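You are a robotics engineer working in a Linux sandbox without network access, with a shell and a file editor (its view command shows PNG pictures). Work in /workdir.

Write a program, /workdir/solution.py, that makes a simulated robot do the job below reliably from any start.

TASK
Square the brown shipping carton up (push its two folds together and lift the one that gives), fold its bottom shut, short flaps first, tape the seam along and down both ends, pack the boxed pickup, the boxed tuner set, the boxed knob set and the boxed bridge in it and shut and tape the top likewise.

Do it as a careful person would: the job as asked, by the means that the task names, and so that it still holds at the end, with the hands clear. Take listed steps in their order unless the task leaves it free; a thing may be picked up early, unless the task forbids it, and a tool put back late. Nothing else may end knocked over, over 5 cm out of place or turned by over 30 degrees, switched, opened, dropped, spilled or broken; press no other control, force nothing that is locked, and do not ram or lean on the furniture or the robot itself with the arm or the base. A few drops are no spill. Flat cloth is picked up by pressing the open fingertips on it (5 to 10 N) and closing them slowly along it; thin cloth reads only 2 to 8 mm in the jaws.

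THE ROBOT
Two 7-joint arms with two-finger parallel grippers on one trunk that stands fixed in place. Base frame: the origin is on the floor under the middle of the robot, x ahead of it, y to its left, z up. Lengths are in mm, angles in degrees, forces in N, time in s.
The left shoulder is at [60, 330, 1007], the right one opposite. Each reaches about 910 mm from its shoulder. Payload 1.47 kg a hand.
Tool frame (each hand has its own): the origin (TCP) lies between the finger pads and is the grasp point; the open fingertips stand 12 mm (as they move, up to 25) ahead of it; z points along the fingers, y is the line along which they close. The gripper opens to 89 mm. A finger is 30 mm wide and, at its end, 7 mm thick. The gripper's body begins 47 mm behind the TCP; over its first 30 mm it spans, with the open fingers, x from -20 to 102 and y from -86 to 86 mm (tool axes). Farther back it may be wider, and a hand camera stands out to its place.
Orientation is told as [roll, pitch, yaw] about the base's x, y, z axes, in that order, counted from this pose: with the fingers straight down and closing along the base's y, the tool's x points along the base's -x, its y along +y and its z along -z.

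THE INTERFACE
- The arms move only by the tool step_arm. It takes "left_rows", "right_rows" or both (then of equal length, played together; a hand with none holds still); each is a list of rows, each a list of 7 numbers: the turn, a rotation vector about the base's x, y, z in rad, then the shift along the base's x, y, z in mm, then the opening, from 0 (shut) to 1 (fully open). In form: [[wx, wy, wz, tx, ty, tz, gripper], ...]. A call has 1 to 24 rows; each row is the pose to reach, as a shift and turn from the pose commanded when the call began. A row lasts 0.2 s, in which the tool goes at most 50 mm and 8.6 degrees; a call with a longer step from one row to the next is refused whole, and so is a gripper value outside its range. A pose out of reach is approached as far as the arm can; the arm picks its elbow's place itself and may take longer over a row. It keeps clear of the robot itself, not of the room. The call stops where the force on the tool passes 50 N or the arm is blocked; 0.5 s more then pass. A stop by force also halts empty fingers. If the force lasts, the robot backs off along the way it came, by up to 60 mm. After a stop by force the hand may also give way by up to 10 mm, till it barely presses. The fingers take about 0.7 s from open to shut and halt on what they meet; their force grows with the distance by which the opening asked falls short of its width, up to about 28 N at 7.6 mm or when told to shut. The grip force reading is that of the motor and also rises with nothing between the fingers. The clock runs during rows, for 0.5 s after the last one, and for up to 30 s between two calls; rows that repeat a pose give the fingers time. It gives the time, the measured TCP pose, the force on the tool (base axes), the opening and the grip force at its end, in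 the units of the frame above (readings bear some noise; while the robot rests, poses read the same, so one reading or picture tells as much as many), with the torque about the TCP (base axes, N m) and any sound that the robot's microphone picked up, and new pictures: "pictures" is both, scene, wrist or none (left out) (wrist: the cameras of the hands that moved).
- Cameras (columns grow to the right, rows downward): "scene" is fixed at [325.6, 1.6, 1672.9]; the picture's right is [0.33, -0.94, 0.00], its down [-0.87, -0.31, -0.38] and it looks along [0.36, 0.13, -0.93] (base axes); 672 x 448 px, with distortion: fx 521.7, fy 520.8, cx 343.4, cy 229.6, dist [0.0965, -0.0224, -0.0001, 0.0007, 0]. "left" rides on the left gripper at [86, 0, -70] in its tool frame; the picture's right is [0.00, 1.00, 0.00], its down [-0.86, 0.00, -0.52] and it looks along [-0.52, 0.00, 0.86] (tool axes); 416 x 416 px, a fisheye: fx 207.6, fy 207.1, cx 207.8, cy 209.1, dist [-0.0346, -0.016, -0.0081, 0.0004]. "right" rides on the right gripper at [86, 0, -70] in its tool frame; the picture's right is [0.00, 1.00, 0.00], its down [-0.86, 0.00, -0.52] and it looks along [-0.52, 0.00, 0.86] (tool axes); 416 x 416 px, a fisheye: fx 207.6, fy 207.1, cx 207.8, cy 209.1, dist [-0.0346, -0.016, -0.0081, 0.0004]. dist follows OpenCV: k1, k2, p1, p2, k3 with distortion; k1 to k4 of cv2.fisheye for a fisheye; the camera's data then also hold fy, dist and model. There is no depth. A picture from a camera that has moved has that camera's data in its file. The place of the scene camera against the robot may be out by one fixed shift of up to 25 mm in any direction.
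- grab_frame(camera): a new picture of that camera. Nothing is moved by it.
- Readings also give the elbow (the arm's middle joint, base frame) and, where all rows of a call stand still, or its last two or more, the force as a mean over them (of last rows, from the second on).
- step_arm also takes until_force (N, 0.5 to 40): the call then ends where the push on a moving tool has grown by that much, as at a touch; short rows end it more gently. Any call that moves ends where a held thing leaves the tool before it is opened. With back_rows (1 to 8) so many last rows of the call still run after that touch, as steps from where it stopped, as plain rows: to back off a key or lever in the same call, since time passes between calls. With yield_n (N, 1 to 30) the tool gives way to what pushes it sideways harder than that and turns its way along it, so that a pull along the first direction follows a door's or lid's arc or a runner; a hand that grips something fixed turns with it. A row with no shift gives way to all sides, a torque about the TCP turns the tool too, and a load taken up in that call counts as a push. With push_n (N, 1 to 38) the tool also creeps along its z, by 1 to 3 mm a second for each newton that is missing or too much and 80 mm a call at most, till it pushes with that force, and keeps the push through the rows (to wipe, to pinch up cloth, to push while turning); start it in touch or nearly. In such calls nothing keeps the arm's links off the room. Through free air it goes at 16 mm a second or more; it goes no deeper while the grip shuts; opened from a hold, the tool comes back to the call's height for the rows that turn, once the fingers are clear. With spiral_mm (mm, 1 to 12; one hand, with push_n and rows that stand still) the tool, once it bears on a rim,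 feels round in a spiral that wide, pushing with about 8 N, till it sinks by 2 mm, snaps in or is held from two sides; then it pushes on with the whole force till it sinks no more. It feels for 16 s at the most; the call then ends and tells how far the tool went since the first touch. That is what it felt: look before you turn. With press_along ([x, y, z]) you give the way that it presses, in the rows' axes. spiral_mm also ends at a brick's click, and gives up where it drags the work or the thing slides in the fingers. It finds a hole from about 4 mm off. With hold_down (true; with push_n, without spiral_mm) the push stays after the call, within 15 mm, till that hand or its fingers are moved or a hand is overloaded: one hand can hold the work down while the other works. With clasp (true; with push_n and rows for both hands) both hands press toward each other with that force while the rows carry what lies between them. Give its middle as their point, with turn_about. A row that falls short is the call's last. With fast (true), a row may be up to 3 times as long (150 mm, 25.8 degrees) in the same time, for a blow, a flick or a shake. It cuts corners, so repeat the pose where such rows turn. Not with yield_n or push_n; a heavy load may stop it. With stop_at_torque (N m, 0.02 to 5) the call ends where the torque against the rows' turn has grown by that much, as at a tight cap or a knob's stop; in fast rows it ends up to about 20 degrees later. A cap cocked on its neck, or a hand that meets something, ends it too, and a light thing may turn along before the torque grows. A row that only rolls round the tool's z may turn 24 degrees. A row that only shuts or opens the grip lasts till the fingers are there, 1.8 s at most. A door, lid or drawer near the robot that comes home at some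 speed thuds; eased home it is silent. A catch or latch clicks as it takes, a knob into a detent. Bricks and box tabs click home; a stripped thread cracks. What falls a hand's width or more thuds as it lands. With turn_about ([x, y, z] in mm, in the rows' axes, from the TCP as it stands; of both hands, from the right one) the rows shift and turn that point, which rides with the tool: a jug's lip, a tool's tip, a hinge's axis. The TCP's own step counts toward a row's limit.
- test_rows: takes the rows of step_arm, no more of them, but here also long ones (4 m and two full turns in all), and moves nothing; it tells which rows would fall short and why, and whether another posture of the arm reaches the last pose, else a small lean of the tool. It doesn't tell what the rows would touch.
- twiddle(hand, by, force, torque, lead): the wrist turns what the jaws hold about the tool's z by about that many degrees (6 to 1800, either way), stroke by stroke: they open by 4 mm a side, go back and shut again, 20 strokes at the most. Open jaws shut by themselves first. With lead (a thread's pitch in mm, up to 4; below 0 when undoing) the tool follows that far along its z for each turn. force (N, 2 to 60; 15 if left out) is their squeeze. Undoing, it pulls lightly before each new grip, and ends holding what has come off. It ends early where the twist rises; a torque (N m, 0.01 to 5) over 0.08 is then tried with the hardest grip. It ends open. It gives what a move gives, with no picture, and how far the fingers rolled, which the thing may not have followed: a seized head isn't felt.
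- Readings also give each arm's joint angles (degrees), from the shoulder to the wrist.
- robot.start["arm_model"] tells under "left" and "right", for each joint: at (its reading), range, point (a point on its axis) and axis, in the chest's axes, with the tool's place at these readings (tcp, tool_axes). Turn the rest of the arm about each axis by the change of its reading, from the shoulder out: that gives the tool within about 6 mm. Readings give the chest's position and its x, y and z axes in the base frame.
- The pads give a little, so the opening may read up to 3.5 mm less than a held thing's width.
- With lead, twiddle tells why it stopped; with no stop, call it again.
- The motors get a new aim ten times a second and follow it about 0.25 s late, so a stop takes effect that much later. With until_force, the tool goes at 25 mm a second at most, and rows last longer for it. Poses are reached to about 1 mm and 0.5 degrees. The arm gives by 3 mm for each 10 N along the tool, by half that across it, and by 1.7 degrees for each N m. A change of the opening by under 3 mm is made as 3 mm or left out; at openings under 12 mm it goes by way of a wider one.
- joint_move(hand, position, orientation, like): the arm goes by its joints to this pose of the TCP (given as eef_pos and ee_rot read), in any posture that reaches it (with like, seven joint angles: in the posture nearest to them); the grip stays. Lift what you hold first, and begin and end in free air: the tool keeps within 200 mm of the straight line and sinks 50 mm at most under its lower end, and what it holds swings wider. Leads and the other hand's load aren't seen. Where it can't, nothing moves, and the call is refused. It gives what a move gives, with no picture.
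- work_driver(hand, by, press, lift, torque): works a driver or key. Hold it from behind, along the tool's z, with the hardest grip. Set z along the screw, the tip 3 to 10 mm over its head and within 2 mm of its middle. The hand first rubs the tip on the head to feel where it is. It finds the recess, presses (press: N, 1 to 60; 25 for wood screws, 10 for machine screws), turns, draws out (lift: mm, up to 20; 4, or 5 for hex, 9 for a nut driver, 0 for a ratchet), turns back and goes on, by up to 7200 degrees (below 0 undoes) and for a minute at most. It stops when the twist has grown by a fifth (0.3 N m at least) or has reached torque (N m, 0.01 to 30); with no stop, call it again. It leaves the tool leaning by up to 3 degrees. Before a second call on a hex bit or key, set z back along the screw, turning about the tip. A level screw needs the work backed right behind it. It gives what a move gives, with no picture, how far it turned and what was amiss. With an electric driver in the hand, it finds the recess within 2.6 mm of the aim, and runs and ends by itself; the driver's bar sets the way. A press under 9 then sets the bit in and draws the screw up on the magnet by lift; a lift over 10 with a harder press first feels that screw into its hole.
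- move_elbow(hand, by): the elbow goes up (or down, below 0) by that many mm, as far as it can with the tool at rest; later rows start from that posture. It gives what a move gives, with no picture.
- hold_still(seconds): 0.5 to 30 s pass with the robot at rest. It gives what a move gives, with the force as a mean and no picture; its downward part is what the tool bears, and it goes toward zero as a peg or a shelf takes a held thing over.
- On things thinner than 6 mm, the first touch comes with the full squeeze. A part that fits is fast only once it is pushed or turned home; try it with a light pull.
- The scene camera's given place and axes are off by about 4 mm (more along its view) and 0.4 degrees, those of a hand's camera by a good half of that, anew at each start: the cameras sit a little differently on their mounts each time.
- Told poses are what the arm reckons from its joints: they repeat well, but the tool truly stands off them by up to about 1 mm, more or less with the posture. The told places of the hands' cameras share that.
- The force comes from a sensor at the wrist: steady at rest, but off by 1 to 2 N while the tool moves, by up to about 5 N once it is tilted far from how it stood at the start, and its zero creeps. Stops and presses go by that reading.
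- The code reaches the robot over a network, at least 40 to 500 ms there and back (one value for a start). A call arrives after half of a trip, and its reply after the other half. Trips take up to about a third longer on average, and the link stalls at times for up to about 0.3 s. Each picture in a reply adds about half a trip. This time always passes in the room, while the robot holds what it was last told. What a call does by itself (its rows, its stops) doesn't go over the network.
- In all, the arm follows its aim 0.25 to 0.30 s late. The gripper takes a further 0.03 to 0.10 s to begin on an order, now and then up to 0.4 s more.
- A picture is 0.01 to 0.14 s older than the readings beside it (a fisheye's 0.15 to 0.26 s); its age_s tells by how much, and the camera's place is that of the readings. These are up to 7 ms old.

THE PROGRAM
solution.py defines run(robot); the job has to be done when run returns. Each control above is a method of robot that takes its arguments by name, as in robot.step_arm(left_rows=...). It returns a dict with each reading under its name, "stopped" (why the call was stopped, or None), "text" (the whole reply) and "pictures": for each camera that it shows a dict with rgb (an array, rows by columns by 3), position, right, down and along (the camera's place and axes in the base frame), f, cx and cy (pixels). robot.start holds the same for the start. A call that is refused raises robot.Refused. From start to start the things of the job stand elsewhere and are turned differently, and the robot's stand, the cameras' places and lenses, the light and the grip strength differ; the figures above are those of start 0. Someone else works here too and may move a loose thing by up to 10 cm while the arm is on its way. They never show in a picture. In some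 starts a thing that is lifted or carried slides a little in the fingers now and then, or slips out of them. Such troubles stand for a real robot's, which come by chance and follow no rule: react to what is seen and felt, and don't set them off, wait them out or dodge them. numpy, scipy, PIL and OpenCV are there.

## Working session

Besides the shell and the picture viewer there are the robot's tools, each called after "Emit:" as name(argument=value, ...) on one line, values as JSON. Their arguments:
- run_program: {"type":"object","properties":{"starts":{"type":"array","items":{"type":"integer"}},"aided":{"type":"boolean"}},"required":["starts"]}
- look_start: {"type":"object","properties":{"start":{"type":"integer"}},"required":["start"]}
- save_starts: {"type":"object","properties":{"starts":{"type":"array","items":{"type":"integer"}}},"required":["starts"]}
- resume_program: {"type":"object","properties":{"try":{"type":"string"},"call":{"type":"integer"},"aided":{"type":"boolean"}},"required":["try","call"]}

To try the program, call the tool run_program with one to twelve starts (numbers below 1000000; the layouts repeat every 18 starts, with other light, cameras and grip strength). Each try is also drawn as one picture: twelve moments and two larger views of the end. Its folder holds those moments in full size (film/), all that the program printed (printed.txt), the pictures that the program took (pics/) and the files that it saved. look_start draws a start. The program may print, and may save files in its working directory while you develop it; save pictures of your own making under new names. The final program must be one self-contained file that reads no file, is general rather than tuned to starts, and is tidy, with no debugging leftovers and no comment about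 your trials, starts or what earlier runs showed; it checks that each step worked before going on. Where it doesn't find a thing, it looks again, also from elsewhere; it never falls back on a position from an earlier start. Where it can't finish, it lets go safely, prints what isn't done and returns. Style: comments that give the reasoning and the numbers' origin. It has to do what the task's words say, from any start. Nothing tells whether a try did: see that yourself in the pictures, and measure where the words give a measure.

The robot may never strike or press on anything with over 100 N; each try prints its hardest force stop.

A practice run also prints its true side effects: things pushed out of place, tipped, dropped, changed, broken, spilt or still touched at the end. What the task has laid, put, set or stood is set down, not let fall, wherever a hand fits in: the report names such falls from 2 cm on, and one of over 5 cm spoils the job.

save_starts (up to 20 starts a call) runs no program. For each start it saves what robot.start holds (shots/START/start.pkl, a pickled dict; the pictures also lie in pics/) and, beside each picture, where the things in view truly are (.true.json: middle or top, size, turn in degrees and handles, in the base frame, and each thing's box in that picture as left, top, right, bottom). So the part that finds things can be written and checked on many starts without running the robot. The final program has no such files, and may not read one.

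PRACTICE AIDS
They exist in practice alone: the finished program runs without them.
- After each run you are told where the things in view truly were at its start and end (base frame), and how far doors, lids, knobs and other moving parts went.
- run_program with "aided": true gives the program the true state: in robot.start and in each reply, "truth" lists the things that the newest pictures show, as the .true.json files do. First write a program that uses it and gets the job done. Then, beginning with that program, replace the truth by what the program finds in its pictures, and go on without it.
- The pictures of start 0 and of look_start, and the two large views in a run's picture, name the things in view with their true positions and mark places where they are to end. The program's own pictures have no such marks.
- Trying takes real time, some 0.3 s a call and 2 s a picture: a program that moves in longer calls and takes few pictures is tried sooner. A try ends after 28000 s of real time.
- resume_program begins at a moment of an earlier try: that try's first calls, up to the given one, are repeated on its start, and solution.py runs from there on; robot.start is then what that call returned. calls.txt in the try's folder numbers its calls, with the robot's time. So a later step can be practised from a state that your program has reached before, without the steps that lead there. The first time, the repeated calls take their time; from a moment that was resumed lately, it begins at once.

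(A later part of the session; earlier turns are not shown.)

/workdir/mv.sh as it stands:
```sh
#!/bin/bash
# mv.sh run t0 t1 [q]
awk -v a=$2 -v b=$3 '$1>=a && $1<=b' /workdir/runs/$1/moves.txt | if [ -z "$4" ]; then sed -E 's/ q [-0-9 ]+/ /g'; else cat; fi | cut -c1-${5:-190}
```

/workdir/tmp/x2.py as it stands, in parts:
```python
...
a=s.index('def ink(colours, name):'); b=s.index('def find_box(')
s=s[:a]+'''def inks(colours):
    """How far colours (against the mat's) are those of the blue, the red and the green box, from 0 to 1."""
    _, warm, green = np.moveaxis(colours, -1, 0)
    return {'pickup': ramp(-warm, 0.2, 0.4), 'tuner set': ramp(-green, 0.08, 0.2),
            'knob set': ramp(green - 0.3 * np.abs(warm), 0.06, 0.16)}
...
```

Emit:
run_program(starts=[306,330,334,335,120,123], aided=true)

```text
start 306: the program ran to its end; ended at 717 s after 410 calls; force stops 0; side effects: none; picture: runs/066_start306/film.png
truly, at the start (base frame, mm): boxed pickup middle [758.0, 323.0, 758.0], turned 79.0 degrees; brown shipping carton inside top [570.0, 120.0, 818.0], turned -90.0 degrees; boxed tuner set middle [822.0, 186.0, 757.0], turned -99.0 degrees; boxed knob set middle [638.0, 279.0, 755.0], turned 81.0 degrees; boxed bridge middle [824.0, -74.0, 754.0], turned 12.0 degrees; brown shipping carton back bottom flap middle [526.0, -30.0, 751.0], turned to 0.0 degrees (shut 90.0, open 0.0); brown shipping carton back wall middle [615.0, -30.0, 751.0], turned to 178.0 degrees (shut 90.0, open 0.0); red tape gun middle [614.0, -232.0, 769.0], turned 0.0 degrees; brown shipping carton left bottom flap middle [530.0, 150.0, 748.0], turned to 0.0 degrees (shut 90.0, open 0.0); brown shipping carton front bottom flap middle [526.0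, 120.0, 742.0], turned to 0.0 degrees (shut 90.0, open 0.0); brown shipping carton back top flap middle [704.0, -30.0, 751.0], turned to 0.0 degrees (shut 90.0, open 0.0); brown shipping carton left wall middle [615.0, 150.0, 748.0], turned to 2.0 degrees (shut 90.0, open 0.0)
truly, at the end (base frame, mm): brown shipping carton middle [565.0, 135.0, 792.0], turned -8.0 degrees; brown shipping carton right top flap middle [624.0, 48.0, 839.0], turned to 90.0 degrees (shut 90.0, open 0.0); brown shipping carton back top flap middle [553.0, 20.0, 843.0], turned to 90.2 degrees (shut 90.0, open 0.0); brown shipping carton right wall middle [662.0, 44.0, 792.0], turned to 88.4 degrees (shut 90.0, open 0.0); brown shipping carton left top flap middle [488.0, 69.0, 839.0], turned to 90.0 degrees (shut 90.0, open 0.0); brown shipping carton left wall middle [450.0, 73.0, 792.0], turned to 88.4 degrees (shut 90.0, open 0.0); brown shipping carton front top flap middle [559.0, 97.0, 843.0], turned to 90.3 degrees (shut 90.0, open 0.0); brown shipping carton back wall middle [548.0, -18.0, 792.0], turned to 91.6 degrees (shut 90.0, open 0.0); red tape gun middle [612.0, -231.0, 769.0], turned 1.0 degrees; carton leaflet middle [1004.0, 30.0, 873.0], turned -90.0 degrees
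truly, parts that move: brown shipping carton back bottom flap turns from 90 (shut) to 0 (open) degrees: 0 at the start, -0.1 to 90.3 on the way, 90 at the end; brown shipping carton back wall turns from 90 (shut) to 0 (open) degrees: 178 at the start, 45 to 178 on the way, 91.6 at the end; brown shipping carton left bottom flap turns from 90 (shut) to 0 (open) degrees: 0 at the start, 0 to 123.1 on the way, 89.7 at the end; brown shipping carton front bottom flap turns from 90 (shut) to 0 (open) degrees: 0 at the start, 0 to 90.3 on the way, 90 at the end; brown shipping carton back top flap turns from 90 (shut) to 0 (open) degrees: 0 at the start, -1.5 to 90.3 on the way, 90.2 at the end; brown shipping carton left wall turns from 90 (shut) to 0 (open) degrees: 2 at the start, 2 to 135 on the way, 88.4 at the end; brown shipping carton left top flap turns from 90 (shut) to 0 (open) degrees: 0 at the start, 0 to 109.8 on the way, 90 at the end; brown shipping carton front top flap turns from 90 (shut) to 0 (open) degrees: 0 at the start, -1.4 to 90.3 on the way, 90.3 at the end

start 330: the program ran to its end; ended at 668 s after 380 calls; force stops 0; side effects: none; picture: runs/066_start330/film.png
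truly, at the start (base frame, mm): boxed pickup middle [739.0, 90.0, 758.0], turned -115.0 degrees; brown shipping carton inside top [494.0, -46.0, 818.0], turned -94.0 degrees; boxed tuner set middle [725.0, -37.0, 757.0], turned 146.0 degrees; boxed knob set middle [533.0, 135.0, 755.0], turned 20.0 degrees; boxed bridge middle [752.0, -172.0, 754.0], turned 93.0 degrees; brown shipping carton back bottom flap middle [439.0, -192.0, 751.0], turned to 0.0 degrees (shut 90.0, open 0.0); brown shipping carton back wall middle [527.0, -199.0, 751.0], turned to 178.0 degrees (shut 90.0, open 0.0); brown shipping carton front bottom flap middle [450.0, -43.0, 742.0], turned to 0.0 degrees (shut 90.0, open 0.0); brown shipping carton left bottom flap middle [456.0, -13.0, 748.0], turned to 0.0 degrees (shut 90.0, open 0.0); brown shipping carton left wall middle [541.0, -19.0, 748.0], turned to 2.0 degrees (shut 90.0, open 0.0); brown shipping carton back top flap middle [616.0, -206.0, 751.0], turned to 0.0 degrees (shut 90.0, open 0.0); red tape gun middle [518.0, -377.0, 769.0], turned 5.0 degrees; brown shipping carton front top flap middle [627.0, -56.0, 742.0], turned to 0.0 degrees (shut 90.0, open 0.0); brown shipping carton left top flap middle [626.0, -26.0, 748.0], turned to 0.0 degrees (shut 90.0, open 0.0); wound copper coil middle [605.0, 350.0, 746.0], turned -90.0 degrees; flat ceramic magnet middle [655.0, 350.0, 743.0], turned -90.0 degrees
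truly, at the end (base frame, mm): brown shipping carton middle [493.0, 56.0, 792.0], turned -13.0 degrees; brown shipping carton right top flap middle [546.0, -36.0, 839.0], turned to 89.9 degrees (shut 90.0, open 0.0); brown shipping carton back top flap middle [474.0, -58.0, 843.0], turned to 90.2 degrees (shut 90.0, open 0.0); brown shipping carton right wall middle [583.0, -43.0, 792.0], turned to 87.5 degrees (shut 90.0, open 0.0); brown shipping carton left top flap middle [412.0, -3.0, 839.0], turned to 89.9 degrees (shut 90.0, open 0.0); brown shipping carton left wall middle [375.0, 4.0, 792.0], turned to 87.5 degrees (shut 90.0, open 0.0); brown shipping carton front top flap middle [484.0, 19.0, 843.0], turned to 90.2 degrees (shut 90.0, open 0.0); brown shipping carton back wall middle [465.0, -95.0, 792.0], turned to 92.5 degrees (shut 90.0, open 0.0); red tape gun middle [518.0, -378.0, 769.0], turned 6.0 degrees; carton leaflet middle [935.0, -130.0, 873.0], turned -85.0 degrees
truly, parts that move: brown shipping carton back bottom flap turns from 90 (shut) to 0 (open) degrees: 0 at the start, -0.9 to 90.3 on the way, 90 at the end; brown shipping carton back wall turns from 90 (shut) to 0 (open) degrees: 178 at the start, 45 to 178 on the way, 92.5 at the end; brown shipping carton front bottom flap turns from 90 (shut) to 0 (open) degrees: 0 at the start, -1.5 to 90.3 on the way, 90 at the end; brown shipping carton left bottom flap turns from 90 (shut) to 0 (open) degrees: 0 at the start, 0 to 123.5 on the way, 89.7 at the end; brown shipping carton left wall turns from 90 (shut) to 0 (open) degrees: 2 at the start, 2 to 135 on the way, 87.5 at the end; brown shipping carton back top flap turns from 90 (shut) to 0 (open) degrees: 0 at the start, -0.7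 to 90.2 on the way, 90.2 at the end; brown shipping carton front top flap turns from 90 (shut) to 0 (open) degrees: 0 at the start, -1.2 to 90.2 on the way, 90.2 at the end; brown shipping carton left top flap turns from 90 (shut) to 0 (open) degrees: 0 at the start, 0 to 110 on the way, 89.9 at the end
[297] Trying to pack the pickup: the left hand does not feel the surface where it was seen.

start 334: the program ran to its end; ended at 728 s after 376 calls; force stops 0; side effects: none; picture: runs/066_start334/film.png
truly, at the start (base frame, mm): boxed pickup middle [724.0, 174.0, 758.0], turned 34.0 degrees; brown shipping carton inside top [442.0, -9.0, 818.0], turned -81.0 degrees; boxed tuner set middle [726.0, 24.0, 757.0], turned 28.0 degrees; boxed knob set middle [686.0, -97.0, 755.0], turned -83.0 degrees; boxed bridge middle [721.0, -213.0, 754.0], turned -50.0 degrees; brown shipping carton back bottom flap middle [421.0, -164.0, 751.0], turned to 0.0 degrees (shut 90.0, open 0.0); brown shipping carton back wall middle [509.0, -151.0, 751.0], turned to 178.0 degrees (shut 90.0, open 0.0); brown shipping carton front bottom flap middle [398.0, -16.0, 742.0], turned to 0.0 degrees (shut 90.0, open 0.0); brown shipping carton back top flap middle [597.0, -137.0, 751.0], turned to 0.0 degrees (shut 90.0, open 0.0); brown shipping carton left bottom flap middle [397.0, 14.0, 748.0], turned to 0.0 degrees (shut 90.0, open 0.0); brown shipping carton left wall middle [481.0, 27.0, 748.0], turned to 2.0 degrees (shut 90.0, open 0.0); brown shipping carton front top flap middle [573.0, 11.0, 742.0], turned to 0.0 degrees (shut 90.0, open 0.0); brown shipping carton left top flap middle [565.0, 40.0, 748.0], turned to 0.0 degrees (shut 90.0, open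 0.0); red tape gun middle [565.0, -370.0, 769.0], turned 6.0 degrees; wound copper coil middle [605.0, 350.0, 746.0], turned -90.0 degrees; flat ceramic magnet middle [655.0, 350.0, 743.0], turned -90.0 degrees
truly, at the end (base frame, mm): brown shipping carton middle [499.0, 135.0, 792.0], turned -7.0 degrees; brown shipping carton right top flap middle [561.0, 49.0, 839.0], turned to 90.0 degrees (shut 90.0, open 0.0); brown shipping carton back top flap middle [492.0, 19.0, 843.0], turned to 90.3 degrees (shut 90.0, open 0.0); brown shipping carton right wall middle [599.0, 46.0, 792.0], turned to 87.6 degrees (shut 90.0, open 0.0); brown shipping carton left top flap middle [425.0, 67.0, 839.0], turned to 90.0 degrees (shut 90.0, open 0.0); brown shipping carton left wall middle [387.0, 70.0, 792.0], turned to 87.6 degrees (shut 90.0, open 0.0); brown shipping carton front top flap middle [494.0, 97.0, 843.0], turned to 90.3 degrees (shut 90.0, open 0.0); brown shipping carton back wall middle [487.0, -19.0, 792.0], turned to 92.4 degrees (shut 90.0, open 0.0); carton leaflet middle [937.0, -31.0, 873.0], turned -101.0 degrees; red tape gun middle [562.0, -369.0, 769.0], turned 6.0 degrees; wound copper coil middle [605.0, 350.0, 746.0], turned -90.0 degrees; steel pole piece middle [811.0, 302.0, 756.0], turned -90.0 degrees; flat ceramic magnet middle [655.0, 350.0, 743.0], turned -90.0 degrees; steel pole piece middle [843.0, 302.0, 756.0], turned -90.0 degrees
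truly, parts that move: brown shipping carton back bottom flap turns from 90 (shut) to 0 (open) degrees: 0 at the start, -0.2 to 90.3 on the way, 90 at the end; brown shipping carton back wall turns from 90 (shut) to 0 (open) degrees: 178 at the start, 45 to 178 on the way, 92.4 at the end; brown shipping carton front bottom flap turns from 90 (shut) to 0 (open) degrees: 0 at the start, -0.1 to 90.3 on the way, 90 at the end; brown shipping carton back top flap turns from 90 (shut) to 0 (open) degrees: 0 at the start, -1 to 90.3 on the way, 90.3 at the end; brown shipping carton left bottom flap turns from 90 (shut) to 0 (open) degrees: 0 at the start, 0 to 122.7 on the way, 89.7 at the end; brown shipping carton left wall turns from 90 (shut) to 0 (open) degrees: 2 at the start, 2 to 135 on the way, 87.6 at the end; brown shipping carton front top flap turns from 90 (shut) to 0 (open) degrees: 0 at the start, -0.5 to 90.3 on the way, 90.3 at the end; brown shipping carton left top flap turns from 90 (shut) to 0 (open) degrees: 0 at the start, 0 to 110 on the way, 90 at the end
[318] Trying to pack the pickup: the pickup is no longer where it was.

start 335: the program ran to its end; ended at 721 s after 388 calls; force stops 0; side effects: none; picture: runs/066_start335/film.png
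truly, at the start (base frame, mm): boxed pickup middle [640.0, 157.0, 758.0], turned 39.0 degrees; brown shipping carton inside top [508.0, -37.0, 818.0], turned -83.0 degrees; boxed tuner set middle [772.0, 50.0, 757.0], turned 0.0 degrees; boxed knob set middle [758.0, -42.0, 755.0], turned 152.0 degrees; boxed bridge middle [770.0, -293.0, 754.0], turned 107.0 degrees; brown shipping carton back bottom flap middle [484.0, -191.0, 751.0], turned to 0.0 degrees (shut 90.0, open 0.0); brown shipping carton back wall middle [572.0, -180.0, 751.0], turned to 178.0 degrees (shut 90.0, open 0.0); brown shipping carton front bottom flap middle [464.0, -43.0, 742.0], turned to 0.0 degrees (shut 90.0, open 0.0); brown shipping carton left bottom flap middle [464.0, -12.0, 748.0], turned to 0.0 degrees (shut 90.0, open 0.0); brown shipping carton left wall middle [548.0, -1.0, 748.0], turned to 2.0 degrees (shut 90.0, open 0.0); red tape gun middle [556.0, -345.0, 769.0], turned -8.0 degrees; brown shipping carton back top flap middle [660.0, -168.0, 751.0], turned to 0.0 degrees (shut 90.0, open 0.0); brown shipping carton left top flap middle [632.0, 10.0, 748.0], turned to 0.0 degrees (shut 90.0, open 0.0); brown shipping carton front top flap middle [640.0, -20.0, 742.0], turned to 0.0 degrees (shut 90.0, open 0.0); wound copper coil middle [655.0, 350.0, 746.0], turned -90.0 degrees; flat ceramic magnet middle [705.0, 350.0, 743.0], turned -90.0 degrees
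truly, at the end (base frame, mm): brown shipping carton middle [519.0, 53.0, 792.0], turned -13.0 degrees; brown shipping carton right top flap middle [571.0, -39.0, 839.0], turned to 90.0 degrees (shut 90.0, open 0.0); brown shipping carton back top flap middle [498.0, -60.0, 843.0], turned to 90.3 degrees (shut 90.0, open 0.0); brown shipping carton right wall middle [608.0, -47.0, 792.0], turned to 87.7 degrees (shut 90.0, open 0.0); brown shipping carton left top flap middle [437.0, -5.0, 839.0], turned to 90.0 degrees (shut 90.0, open 0.0); brown shipping carton left wall middle [400.0, 2.0, 792.0], turned to 87.7 degrees (shut 90.0, open 0.0); brown shipping carton front top flap middle [510.0, 16.0, 843.0], turned to 90.3 degrees (shut 90.0, open 0.0); brown shipping carton back wall middle [489.0, -97.0, 792.0], turned to 92.3 degrees (shut 90.0, open 0.0); red tape gun middle [558.0, -346.0, 769.0], turned -8.0 degrees; carton leaflet middle [967.0, -101.0, 873.0], turned -82.0 degrees
truly, parts that move: brown shipping carton back bottom flap turns from 90 (shut) to 0 (open) degrees: 0 at the start, -1.3 to 90.3 on the way, 90 at the end; brown shipping carton back wall turns from 90 (shut) to 0 (open) degrees: 178 at the start, 45 to 178 on the way, 92.3 at the end; brown shipping carton front bottom flap turns from 90 (shut) to 0 (open) degrees: 0 at the start, -1.3 to 90.3 on the way, 90 at the end; brown shipping carton left bottom flap turns from 90 (shut) to 0 (open) degrees: 0 at the start, 0 to 122.9 on the way, 89.7 at the end; brown shipping carton left wall turns from 90 (shut) to 0 (open) degrees: 2 at the start, 2 to 135 on the way, 87.7 at the end; brown shipping carton back top flap turns from 90 (shut) to 0 (open) degrees: 0 at the start,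 -0.8 to 90.3 on the way, 90.3 at the end; brown shipping carton left top flap turns from 90 (shut) to 0 (open) degrees: 0 at the start, 0 to 110.3 on the way, 90 at the end; brown shipping carton front top flap turns from 90 (shut) to 0 (open) degrees: 0 at the start, 0 to 90.3 on the way, 90.3 at the end

start 120: the program ran to its end; ended at 697 s after 373 calls; force stops 0; side effects: none; picture: runs/066_start120/film.png
truly, at the start (base frame, mm): brown shipping carton middle [514.0, 2.0, 742.0], turned -91.0 degrees; boxed pickup middle [461.0, 179.0, 758.0], turned -64.0 degrees; brown shipping carton inside top [469.0, 3.0, 818.0], turned -91.0 degrees; boxed tuner set middle [742.0, 54.0, 757.0], turned -7.0 degrees; boxed knob set middle [764.0, 165.0, 755.0], turned -137.0 degrees; boxed bridge middle [778.0, -106.0, 754.0], turned 68.0 degrees; brown shipping carton back bottom flap middle [422.0, -146.0, 751.0], turned to 0.0 degrees (shut 90.0, open 0.0); brown shipping carton back wall middle [511.0, -148.0, 751.0], turned to 178.0 degrees (shut 90.0, open 0.0); wound copper coil middle [605.0, 350.0, 746.0], turned -90.0 degrees; brown shipping carton left wall middle [514.0, 32.0, 748.0], turned to 2.0 degrees (shut 90.0, open 0.0); brown shipping carton left bottom flap middle [429.0, 34.0, 748.0], turned to 0.0 degrees (shut 90.0, open 0.0); flat ceramic magnet middle [655.0, 350.0, 743.0], turned -90.0 degrees; brown shipping carton front bottom flap middle [425.0, 4.0, 742.0], turned to 0.0 degrees (shut 90.0, open 0.0); brown shipping carton back top flap middle [600.0, -149.0, 751.0], turned to 0.0 degrees (shut 90.0, open 0.0); brown shipping carton left top flap middle [599.0, 31.0, 748.0], turned to 0.0 degrees (shut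 90.0, open 0.0); brown shipping carton front top flap middle [602.0, 1.0, 742.0], turned to 0.0 degrees (shut 90.0, open 0.0)
truly, at the end (base frame, mm): brown shipping carton middle [518.0, 51.0, 792.0], turned -12.0 degrees; brown shipping carton right top flap middle [571.0, -40.0, 839.0], turned to 90.0 degrees (shut 90.0, open 0.0); brown shipping carton back top flap middle [497.0, -63.0, 843.0], turned to 90.2 degrees (shut 90.0, open 0.0); brown shipping carton right wall middle [608.0, -47.0, 792.0], turned to 88.7 degrees (shut 90.0, open 0.0); brown shipping carton left top flap middle [437.0, -9.0, 839.0], turned to 90.0 degrees (shut 90.0, open 0.0); brown shipping carton left wall middle [399.0, -2.0, 792.0], turned to 88.7 degrees (shut 90.0, open 0.0); brown shipping carton front top flap middle [510.0, 14.0, 843.0], turned to 90.3 degrees (shut 90.0, open 0.0); brown shipping carton back wall middle [489.0, -100.0, 792.0], turned to 91.3 degrees (shut 90.0, open 0.0); red tape gun middle [599.0, -377.0, 769.0], turned 1.0 degrees; carton leaflet middle [960.0, -92.0, 873.0], turned -85.0 degrees
truly, parts that move: brown shipping carton back bottom flap turns from 90 (shut) to 0 (open) degrees: 0 at the start, -1.4 to 90.3 on the way, 90 at the end; brown shipping carton back wall turns from 90 (shut) to 0 (open) degrees: 178 at the start, 45 to 178 on the way, 91.3 at the end; brown shipping carton left wall turns from 90 (shut) to 0 (open) degrees: 2 at the start, 2 to 135 on the way, 88.7 at the end; brown shipping carton left bottom flap turns from 90 (shut) to 0 (open) degrees: 0 at the start, 0 to 123.3 on the way, 89.7 at the end; brown shipping carton front bottom flap turns from 90 (shut) to 0 (open) degrees: 0 at the start, -1.9 to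 90.3 on the way, 90 at the end; brown shipping carton back top flap turns from 90 (shut) to 0 (open) degrees: 0 at the start, -0.4 to 90.3 on the way, 90.2 at the end; brown shipping carton left top flap turns from 90 (shut) to 0 (open) degrees: 0 at the start, 0 to 110.1 on the way, 90 at the end; brown shipping carton front top flap turns from 90 (shut) to 0 (open) degrees: 0 at the start, -1.2 to 90.3 on the way, 90.3 at the end

start 123: the program ran to its end; ended at 712 s after 349 calls; force stops 0; side effects: none; picture: runs/066_start123/film.png
truly, at the start (base frame, mm): boxed pickup middle [587.0, 227.0, 758.0], turned -99.0 degrees; brown shipping carton inside top [528.0, 37.0, 818.0], turned -96.0 degrees; boxed tuner set middle [713.0, 159.0, 757.0], turned 161.0 degrees; boxed knob set middle [758.0, -66.0, 755.0], turned 126.0 degrees; boxed bridge middle [754.0, -226.0, 754.0], turned 87.0 degrees; brown shipping carton back bottom flap middle [468.0, -107.0, 751.0], turned to 0.0 degrees (shut 90.0, open 0.0); brown shipping carton back wall middle [556.0, -117.0, 751.0], turned to 178.0 degrees (shut 90.0, open 0.0); red tape gun middle [550.0, -334.0, 769.0], turned -5.0 degrees; brown shipping carton left bottom flap middle [491.0, 71.0, 748.0], turned to 0.0 degrees (shut 90.0, open 0.0); brown shipping carton back top flap middle [644.0, -127.0, 751.0], turned to 0.0 degrees (shut 90.0, open 0.0); brown shipping carton front bottom flap middle [484.0, 42.0, 742.0], turned to 0.0 degrees (shut 90.0, open 0.0); brown shipping carton left wall middle [576.0, 62.0, 748.0], turned to 2.0 degrees (shut 90.0, open 0.0); brown shipping carton left top flap middle [660.0, 52.0, 748.0], turned to 0.0 degrees (shut 90.0, open 0.0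); brown shipping carton front top flap middle [661.0, 22.0, 742.0], turned to 0.0 degrees (shut 90.0, open 0.0); wound copper coil middle [605.0, 400.0, 746.0], turned -90.0 degrees; flat ceramic magnet middle [655.0, 400.0, 743.0], turned -90.0 degrees
truly, at the end (base frame, mm): brown shipping carton middle [511.0, 107.0, 792.0], turned -7.0 degrees; brown shipping carton right top flap middle [572.0, 22.0, 839.0], turned to 89.8 degrees (shut 90.0, open 0.0); brown shipping carton back top flap middle [501.0, -8.0, 843.0], turned to 90.0 degrees (shut 90.0, open 0.0); brown shipping carton right wall middle [610.0, 18.0, 792.0], turned to 88.6 degrees (shut 90.0, open 0.0); brown shipping carton left top flap middle [436.0, 39.0, 839.0], turned to 89.8 degrees (shut 90.0, open 0.0); brown shipping carton left wall middle [398.0, 43.0, 792.0], turned to 88.6 degrees (shut 90.0, open 0.0); brown shipping carton front top flap middle [507.0, 69.0, 843.0], turned to 90.1 degrees (shut 90.0, open 0.0); brown shipping carton back wall middle [497.0, -46.0, 792.0], turned to 91.4 degrees (shut 90.0, open 0.0); carton leaflet middle [935.0, -7.0, 873.0], turned -84.0 degrees; red tape gun middle [550.0, -334.0, 769.0], turned -4.0 degrees
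truly, parts that move: brown shipping carton back bottom flap turns from 90 (shut) to 0 (open) degrees: 0 at the start, -0.1 to 90.3 on the way, 90 at the end; brown shipping carton back wall turns from 90 (shut) to 0 (open) degrees: 178 at the start, 45 to 178 on the way, 91.4 at the end; brown shipping carton left bottom flap turns from 90 (shut) to 0 (open) degrees: 0 at the start, 0 to 122.5 on the way, 89.7 at the end; brown shipping carton back top flap turns from 90 (shut) to 0 (open) degrees: 0 at the start, -0.3 to 90.1 on the way, 90 at the end; brown shipping carton front bottom flap turns from 90 (shut) to 0 (open) degrees: 0 at the start, 0 to 90.3 on the way, 90 at the end; brown shipping carton left wall turns from 90 (shut) to 0 (open) degrees: 2 at the start, 2 to 135 on the way, 88.6 at the end; brown shipping carton left top flap turns from 90 (shut) to 0 (open) degrees: 0 at the start, 0 to 108.5 on the way, 89.8 at the end; brown shipping carton front top flap turns from 90 (shut) to 0 (open) degrees: 0 at the start, -1.2 to 90.1 on the way, 90.1 at the end
[421] Trying to pack the knob set: the knob set is no longer where it was.
```

```bash
cd /workdir && awk '$1>=270 && $1<=330 || /!!!/' runs/066_start330/dev.txt | cut -c1-170; ./mv.sh 066_start330 280 304; for r in 066_start306 066_start334 066_start123; do grep -E "hold_shut|feel|tape:157|tape:158" runs/$r/moves.txt | sed -E 's/ q [-0-9 ]+/ /g' | cut -c1-110 | tail -12; echo; done
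```

```text
287 _ach.upright.look.see carton  ((477, -20) turned -13, [0, 0]) [0.38] err +0.5 -0.3 +0.5 z792 tilt90 backB=90 frontB=90 leftB=90 leftW=88 rightB=90 t0.8
295 _ach.pack.fetch.approach.spot box pickup (742, 92) turned -115 [0.78, 0.78, 0.54] err -3.2 +1.7 -0.3 t0.4
297 _ach.pack.fetch.approach.spot box pickup (742, 91) turned -115 [0.79, 0.78, 0.54] err -2.3 +1.7 +0.1 t0.4
!!! Trying to pack the pickup: the left hand does not feel the surface where it was seen.
310 _ach.survey.spot gun  (477, -402) turned 6 [0.69, 0.69] err -0.2 -2.3 +0.3 t0.6
310 _ach.survey.spot box pickup (706, 142) turned -117 [0.74, 0.47, 0.44] err -0.8 -2.6 +0.8 t0.7
310 _ach.survey.spot box tuner set (724, -38) turned 146 [0.76, 0.76] err +0.7 +1.1 +0.2 t0.5
310 _ach.survey.spot box knob set (530, 137) turned 22 [0.76, 0.74, 0.49] err -2.2 +2.7 +1.6 t0.5
310 _ach.survey.spot box bridge (752, -172) turned 93 [0.72, 0.72, 0.45] err -0.1 +0.1 -0.4 t0.6
323 _ach.pack.fetch.approach.spot box pickup (711, 139) turned -118 [0.77, 0.73, 0.49] err -0.5 +3.4 -0.4 t0.3
324 _ach.pack.fetch.approach.spot box pickup (709, 138) turned -118 [0.75, 0.73, 0.52] err +1.6 +1.8 -0.4 t0.3
281.3 quarter_turn:1200 |l 496 81 818 F -1.2 7.1 3.6 w63/2 |r 459 -121 812 F -0.7 -6.1 3.7 w63/2 
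282.8 quarter_turn:1202 |l 502 106 818 F -0.3 0.4 0.2 w62/0 |r 452 -146 810 F 0.2 0.7 -0.3 w62/0 
284.3 rise:1778 |l 502 106 959 F -0.2 0.4 0.4 w62/0 |r 452 -146 958 F 0.2 0.6 -0.2 w62/0 
286.7 travel:1784 |l 500 78 1008 F 0.0 0.5 0.5 w89/0 |r 459 -118 1007 F 0.3 0.4 -0.4 w89/0 
289.1 park:2013 |r 368 -231 1021 F 0.0 0.6 -0.2 w89/0 
292.8 fetch:2029 |l 732 93 1000 F -0.4 0.3 0.1 w0/19 
294.8 approach:1843 |l 733 93 891 F -0.3 0.4 0.1 w0/19 
296.9 approach:1843 |l 732 93 837 F -0.1 0.4 0.4 w0/19 
298.1 fetch:2032 |l 735 94 832 F -0.1 0.2 0.5 w0/19 
299.9 slide_box:1605 |l 735 94 802 F -0.3 0.4 0.6 w0/19 
300.6 slide_box:1606 |l 735 94 800 F -0.5 0.2 0.5 w0/19 
301.4 slide_box:1606 |l 735 93 796 F -0.3 0.4 0.7 w0/19 
302.1 slide_box:1606 |l 735 93 794 F -0.4 0.3 0.5 w0/19 
302.9 slide_box:1606 |l 735 93 792 F -0.5 0.2 0.5 w0/20 
592.2 feel:1535 |r 309 94 974 F -4.3 0.2 -3.1 w22/28 
594.4 tape:1578 |r 310 93 932 F -3.6 0.3 -3.2 w22/28 
595.2 feel:1535 |r 310 93 932 F -4.6 0.2 -3.6 w22/28 snap, rip 
596.8 tape:1584 |r 344 88 956 F -5.2 0.4 -5.0 w22/28 snap, rip, snap 
630.1 hold_shut:1399 |l 500 64 934 F 0.3 0.2 0.1 w89/0 
632.3 hold_shut:1401 |l 500 62 863 F -3.2 2.2 9.1 w89/0 
633.1 hold_shut:1402 |l 500 62 863 F -3.0 1.4 11.0 w89/1 
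682.2 tape:1573 |r 306 94 975 F -0.4 -0.1 -3.3 w22/28 rip 
683.2 tape:1578 |r 311 94 975 F -5.2 0.9 -3.1 w22/28 rip 
685.4 tape:1578 |r 312 93 932 F -4.4 0.6 -3.4 w22/28 rip 
686.2 feel:1535 |r 312 94 932 F -5.6 0.2 -3.3 w22/28 
687.7 tape:1584 |r 346 88 957 F -5.6 0.4 -4.1 w22/28 snap 

235.5 tape:1578 |r 244 84 1007 F -2.6 -0.5 -4.0 w22/28 
236.4 feel:1535 |r 246 84 1006 F -4.6 -0.4 -4.1 w22/28 rip 
238.2 tape:1584 |r 280 80 1031 F -5.4 -0.6 -3.6 w22/28 snap 
628.1 hold_shut:1399 |l 438 63 934 F 0.3 -0.1 0.7 w89/0 
630.5 hold_shut:1401 |l 438 61 863 F -0.9 -1.2 10.9 w90/2 
660.1 feel:1535 |r 674 32 972 F 5.5 -0.6 -4.7 w22/28 
683.2 feel:1535 |r 286 81 1002 F 0.6 -0.1 0.2 w22/28 
687.0 tape:1573 |r 238 86 976 F -0.2 -0.3 -4.7 w22/28 rip 
688.1 tape:1578 |r 244 86 976 F -4.3 0.0 -3.6 w22/28 rip 
690.5 tape:1578 |r 244 86 933 F -3.0 0.2 -4.5 w22/28 
691.5 feel:1535 |r 245 85 932 F -4.5 -0.1 -4.4 w22/28 rip 
693.2 tape:1584 |r 280 81 958 F -4.4 -0.3 -5.9 w22/27 snap 

240.8 tape:1579 |l 559 48 944 F 0.1 0.0 15.6 w54/3 
243.1 tape:1578 |r 258 54 1007 F -3.9 1.6 -4.3 w22/28 rip 
244.9 tape:1584 |r 292 50 1032 F -5.0 1.1 -5.1 w22/28 snap 
606.2 hold_shut:1399 |l 448 35 934 F -0.6 -1.4 3.6 w89/0 
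608.6 hold_shut:1401 |l 448 32 863 F -1.3 -1.0 14.0 w90/3 
649.2 feel:1535 |r 486 32 1036 F 0.7 0.9 2.1 w22/28 
665.4 tape:1573 |r 252 58 976 F 0.0 0.7 -4.6 w22/28 rip 
666.5 tape:1578 |r 256 58 978 F -6.7 1.2 -1.5 w22/28 rip 
667.5 feel:1535 |r 256 58 977 F -3.3 1.5 -3.9 w22/28 
668.5 feel:1535 |r 257 59 977 F -5.2 1.4 -3.0 w22/28 
671.0 tape:1578 |r 257 58 933 F -4.0 0.9 -4.3 w22/27 rip 
672.7 tape:1584 |r 291 54 958 F -5.1 0.9 -4.4 w22/28 snap 
```

```bash
cd /workdir && awk '$1>=500 || /==/' runs/066_start306/dev.txt | cut -c1-170 | tail -40; ./mv.sh 066_start306 535 606 | cut -c1-150; for r in runs/066_*; do echo $r $(grep -c "hold_shut:1399" $r/moves.txt); done
```

```text
== pack the knob set 366.0
   packed knob set [0.75, 0.63] ('+0.4 +1.6 -0.3', 796.0, 0)
== pack the bridge 411.2
   packed bridge [0.78, 0.61] ('+1.1 +2.4 +0.4', 797.0, 0)
== fold the short top flaps 469.7
509 _ach.creased.look.see carton  ((554, 58) turned -8, [60, 0]) [0.38, 0.33, 0.27] err +1.9 -1.0 +0.5 z792 tilt90 backB=90 backT=-2 frontB=90 leftB=90 leftT=57 leftW=88 
509 _ach.creased.bends flap_angle far 56   t0.0
509 _ach.creased.bends flap_angle near 58   t0.0
== fold the long top flaps 508.8
530 _ach.creased.look.see carton  ((555, 58) turned -7, [88, 48]) [0.41, 0.31, 0.3] err +3.2 -0.8 +0.6 z792 tilt90 backB=90 backT=51 frontB=90 frontT=42 leftB=90 leftT=88
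530 _ach.creased.bends flap_angle left 44   t0.0
530 _ach.creased.bends flap_angle right 50   t0.0
== tape the top 530.1
533 _ach.tape.look.see carton  ((554, 58) turned -7, [88, 48]) [0.41, 0.29] err +2.2 -1.0 +0.6 z792 tilt90 backB=90 backT=51 frontB=90 frontT=42 leftB=90 leftT=88 leftW=8
539 _ach.tape.see carton  ((558, 60) turned -8, [90, 90]) [0.4] err +5.9 +1.3 -0.0 z792 tilt90 backB=90 backT=88 frontB=90 frontT=88 leftB=90 leftT=90 leftW=88 rightB=90 
544 _ach.tape.fetch_gun.approach.spot gun  (572, -248) turned 1 [0.78, 0.78] err +1.1 +1.1 +0.3 t0.5
546 _ach.tape.fetch_gun.approach.spot gun  (572, -247) turned 1 [0.79, 0.79] err +0.3 +1.5 +0.3 t0.5
561   seat [1.5 0.  2.9] [0.77] true [1.8 0.  2.3] 0.2 y-16.1 roller err [-0.3 -0.  -2.7]
562   seat [ 2.5 -0.7  1.3] [0.74] true [3.1 0.  1.6] -0.2 y-16.6 roller err [-0.6 -0.7  0.4]
574   seat [ 1.5 -1.   1.3] [0.76] true [1.4 0.  1.4] 0.4 y-16.3 roller err [ 0.1 -1.  -1.6]
605   seat [1.2 0.5 1.6] [0.74] true [0.8 0.  1.7] -0.9 y-15.9 roller err [ 0.4  0.5 -0.3]
614 _ach.tape.return_gun.spot gun  (572, -247) turned 0 [0.8, 0.8] err +1.4 +0.8 +0.4 t0.4
619 _ach.taped.look.see carton  ((556, 59) turned -8, [90, 90]) [0.36, 0.34] err +2.6 -0.4 +0.5 z792 tilt90 backB=90 backT=90 frontB=90 frontT=90 leftB=90 leftT=90 leftW=
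619 _ach.taped tape_shows  True   t0.0
623 _ach.taped tape_shows  True   t0.0
623 _ach.taped tape_shows  False   t0.0
626 _ach.tape.look.see carton  ((555, 57) turned -8, [90, 90]) [0.35, 0.32] err +2.4 -2.1 +0.2 z792 tilt90 backB=90 backT=90 frontB=90 frontT=90 leftB=90 leftT=90 leftW=8
633 _ach.tape.see carton  ((559, 60) turned -8, [90, 90]) [0.41] err +5.4 +1.2 -0.1 z792 tilt90 backB=90 backT=90 frontB=90 frontT=90 leftB=90 leftT=90 leftW=88 rightB=90
638 _ach.tape.fetch_gun.approach.spot gun  (572, -247) turned 0 [0.78, 0.78] err +1.4 +1.1 +0.4 t0.5
640 _ach.tape.fetch_gun.approach.spot gun  (573, -247) turned 1 [0.77, 0.77] err +2.1 +0.8 +0.7 t0.5
654   seat [-0.3 -0.5  2.5] [0.75] true [-0.1  0.   1.7] -0.6 y-16.2 roller err [-0.2 -0.5 -0.9]
655   seat [ 0.4 -0.7  2.4] [0.74] true [ 0.2 -0.   2.1] -0.3 y-17.0 roller err [ 0.1 -0.7 -2. ]
666   seat [ 0.2 -0.7  2. ] [0.77] true [-0.8  0.   1.6] -0.4 y-16.7 roller err [ 1.  -0.7 -0.8]
696   seat [0.1 0.8 1.8] [0.75] true [-0.5  0.   2. ] -1.0 y-15.0 roller err [ 0.5  0.8 -3. ]
704 _ach.tape.return_gun.spot gun  (572, -247) turned 1 [0.79, 0.79] err +2.1 +1.8 +0.1 t0.4
710 _ach.taped.look.see carton  ((556, 59) turned -8, [90, 90]) [0.36, 0.33] err +2.1 +0.0 +0.5 z792 tilt90 backB=90 backT=90 frontB=90 frontT=90 leftB=90 leftT=90 leftW=
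710 _ach.taped tape_shows  True   t0.0
713 _ach.taped tape_shows  True   t0.0
713 _ach.taped tape_shows  True   t0.0
== put the gun back 713.4
537.2 hold_shut:1399 |l 499 63 935 F 0.3 0.1 0.4 w89/0 
539.4 hold_shut:1401 |l 500 61 865 F -1.4 -0.7 10.2 w90/2 
543.6 fetch_gun:1961 |r 601 -247 919 F -0.8 0.3 0.3 w49/0 
544.4 approach:1843 |r 601 -248 919 F -0.9 0.4 0.3 w49/0 
546.2 approach:1843 |r 570 -248 836 F -0.2 0.1 0.3 w49/0 
547.6 fetch_gun:1964 |r 572 -247 821 F -0.3 0.3 0.1 w49/0 
550.2 grasp:1459 |r 571 -247 771 F -0.6 0.4 0.1 w49/0 
551.3 grasp:1461 |r 571 -248 771 F -0.1 -0.5 0.1 w22/28 
556.7 take:1476 |r 564 -275 890 F -0.1 0.0 -3.5 w22/28 
558.1 take:1476 |r 558 -260 944 F -0.3 -0.3 -3.3 w22/28 
561.1 tape:1543 |r 743 11 979 F -0.1 -0.7 -3.7 w22/28 
562.5 tape:1547 |r 761 28 968 F -0.3 -0.6 -2.7 w22/28 
564.5 tape:1551 |r 741 32 972 F 3.3 0.1 -3.3 w22/28 
565.4 feel:1535 |r 738 31 973 F 4.8 -0.1 -3.1 w22/28 rip 
567.1 tape:1553 |r 732 32 1017 F 4.3 -0.6 -3.1 w22/28 rip 
572.5 tape:1556 |r 590 55 1040 F 0.7 -0.2 3.6 w22/28 rip, rip 
574.5 tape:1556 |r 536 62 1036 F 0.3 -0.4 3.5 w22/29 rip 
577.6 tape:1564 |l 627 193 922 F 0.4 0.3 0.1 w53/0 
582.2 tape:1565 |r 350 88 1002 F -0.6 -0.8 4.5 w22/28 rip, rip, rip, rip 
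583.9 tape:1566 |l 610 71 884 F 0.4 0.2 0.1 w53/0 
585.3 tape:1568 |l 611 72 871 F -2.5 1.3 8.0 w54/2 
586.1 tape:1569 |l 611 72 870 F -3.9 2.2 11.5 w54/4 
589.7 tape:1573 |r 302 95 975 F -0.4 0.3 -3.8 w22/28 rip 
590.7 tape:1578 |r 308 94 975 F -3.8 0.5 -3.1 w22/28 
591.5 tape:1579 |l 611 71 870 F -3.3 2.5 13.1 w54/4 
592.2 feel:1535 |r 309 94 974 F -4.3 0.2 -3.1 w22/28 
594.4 tape:1578 |r 310 93 932 F -3.6 0.3 -3.2 w22/28 
595.2 feel:1535 |r 310 93 932 F -4.6 0.2 -3.6 w22/28 snap, rip 
596.8 tape:1584 |r 344 88 956 F -5.2 0.4 -5.0 w22/28 snap, rip, snap 
598.0 lift_off:1493 |r 329 91 958 F -0.2 0.0 -3.4 w22/28 
601.2 lift_off:1499 |r 469 -86 953 F -0.2 0.0 -3.2 w22/28 
602.4 tape:1590 |l 616 111 931 F 0.4 0.0 0.0 w53/0 stopped in row 3 (left hand): the held thing left the tool; the commanded p
603.2 tape:1590 |l 618 123 952 F 0.4 0.0 0.1 w53/0 
605.2 put_back:1482 |r 556 -262 944 F -0.5 0.0 -3.2 w22/28 
runs/066_start120 2
runs/066_start123 2
runs/066_start306 3
runs/066_start330 2
runs/066_start334 2
runs/066_start335 2
```

```bash
cd /workdir && ls runs/066_start306/pics | grep png | tail -24 | tr '\n' ' '; cat tmp/audit.py; grep -n "def tape_shows" -A32 src/p1b_find.py
```

```text
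359_right.png 361_right.png 367_right.png 386_right.png 391_right.png 395_left.png 396_right.png 398_right.png 399_left.png 402_left.png 403_right.png 407_left.png 408_right.png 411_right.png 413_right.png 420_right.png 422_right.png 427_right.png 445_right.png 449_right.png 452_left.png 453_right.png 455_right.png 456_left.png """Montage per run: bottom seam, bottom ends, packed contents, top seam, top ends."""
import sys,glob,json,numpy as np
from PIL import Image, ImageDraw
rows=[]
for d in sorted(sum((glob.glob('/workdir/runs/%s*'%r) for r in sys.argv[1:]),[])):
    P=[]
    for f in sorted(glob.glob(d+'/pics/*.json'), key=lambda f:int(f.split('/')[-1].split('_')[0])):
        if 'scene' in f or 'true' in f: continue
        j=json.load(open(f)); P.append((f[:-5]+'.png',np.array(j['position']),np.array(j['along'])))
    def far(z): return [i for i,(f,p,a) in enumerate(P) if abs(p[2]-z)<2 and abs(a[2]+0.86)<0.02 and a[0]<-0.15 and abs(a[1])>0.2]
    b,t=far(866+52.75+60+70),far(792.75+52.75+60+70)
    row=[]
    for idx in (b,t):
        if idx:
            i=idx[-1]; row+= [P[i-1][0],P[i][0],P[min(i+1,len(P)-1)][0]]
    # packed contents: the last look from both sides before the short top flaps are folded
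    looks=[i for i,(f,p,a) in enumerate(P) if b and i>b[-1] and abs(p[2]-(792.75+215+70*0.906-86*0.4226))<3]
    first=[i for i in looks if i>b[-1]+8]
    if first: row.insert(3,P[first[0]][0])
    print(d,b,t,len(P))
    rows.append((d,row))
W=Image.new('RGB',(230*7,230*len(rows)))
for j,(d,r) in enumerate(rows):
    for i,f in enumerate(r): W.paste(Image.open(f).crop((68,40,348,320)).resize((230,230)),(230*i,230*j))
    ImageDraw.Draw(W).text((2,230*j+2),d.split('/')[-1],fill='yellow')
W.save('tmp/a.png')
118:def tape_shows(views, start, end, across):
119-    """Whether both edges of a strip of tape run all the way from `start` to `end`, within 10 mm."""
120-    edges = np.array([[line(start, end, 16) + (off + s * TAPE_HALF) * across for s in (1, -1)] for off in range(-10, 11)])
121-    # Glare or a finger may spoil one view or one edge, but hardly all at the same place.
122-    contrasts = np.nan_to_num([view.contrast(edges, 1.5) for view in views])
123-    return contrasts[:, contrasts.mean(axis=(0, 2, 3)).argmax()].max(axis=(0, 1)).min() > 0.25
124-
125-
126-def gun_strokes():
127-    """The lying gun (u is the roll's side): rim of the roll, ring round its red hub, roller and handle."""
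128-    return np.vstack([roll_strokes(16) + HUB * (1, -1, -1), circle(ROLLER * (1, -1, 0) + 27 * Z, ROLLER_RADIUS, 6),
129-                      *(line((HANDLE_END + 6, u, 8), (18, u, 8), 10) for u in (-HANDLE_HALF, HANDLE_HALF))])
130-
131-
132-def roll_strokes(count):
133-    return np.vstack([circle(np.zeros(3), radius, count) for radius in (36, 38, ROLL_RADIUS - 0.5)])
134-
135-
136-def find_gun(views, area, last=None):
137-    plan = Plan(views, area, TABLE + 48)
138-    red = ramp(-plan.green, 0.08, 0.2)
139-
140-    def terms(e, u):
141-        hub = np.hypot(e - ROLL[0], u + ROLL[1])
142-        handle = np.maximum(np.abs(e + 47) - 65, np.abs(u) - HANDLE_HALF)
143-        return [(red, (hub < 35) | (handle < 0), 1), (red, (np.abs(hub - 46) < 7) | (np.abs(handle - 12) < 6), -1)]
144-
145-    guesses = [rough.raised(TABLE + GUN_HALF) for rough, _ in plan.match(terms, 150, range(-180, 180, 5))]
146-    return best_of((fit_place(views, gun_strokes(), guess, 9, 6, step=3) for guess in guesses + [last] if guess), 0.58)
147-
148-
149-def box_strokes(size, printed):
150-    """A box's edges and, on its printed top, the white stripe and the round logo."""
```

```bash
cd /workdir && ./py -c "
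from PIL import Image
d='runs/066_start306/pics/'
fs=['395_left','398_right','399_left','452_left','455_right','456_left']
W=Image.new('RGB',(416*3,416*2))
for i,f in enumerate(fs): W.paste(Image.open(d+f+'.png'),(416*(i%3),416*(i//3)))
W.save('tmp/a.png')"
```

```text
(no output)
```

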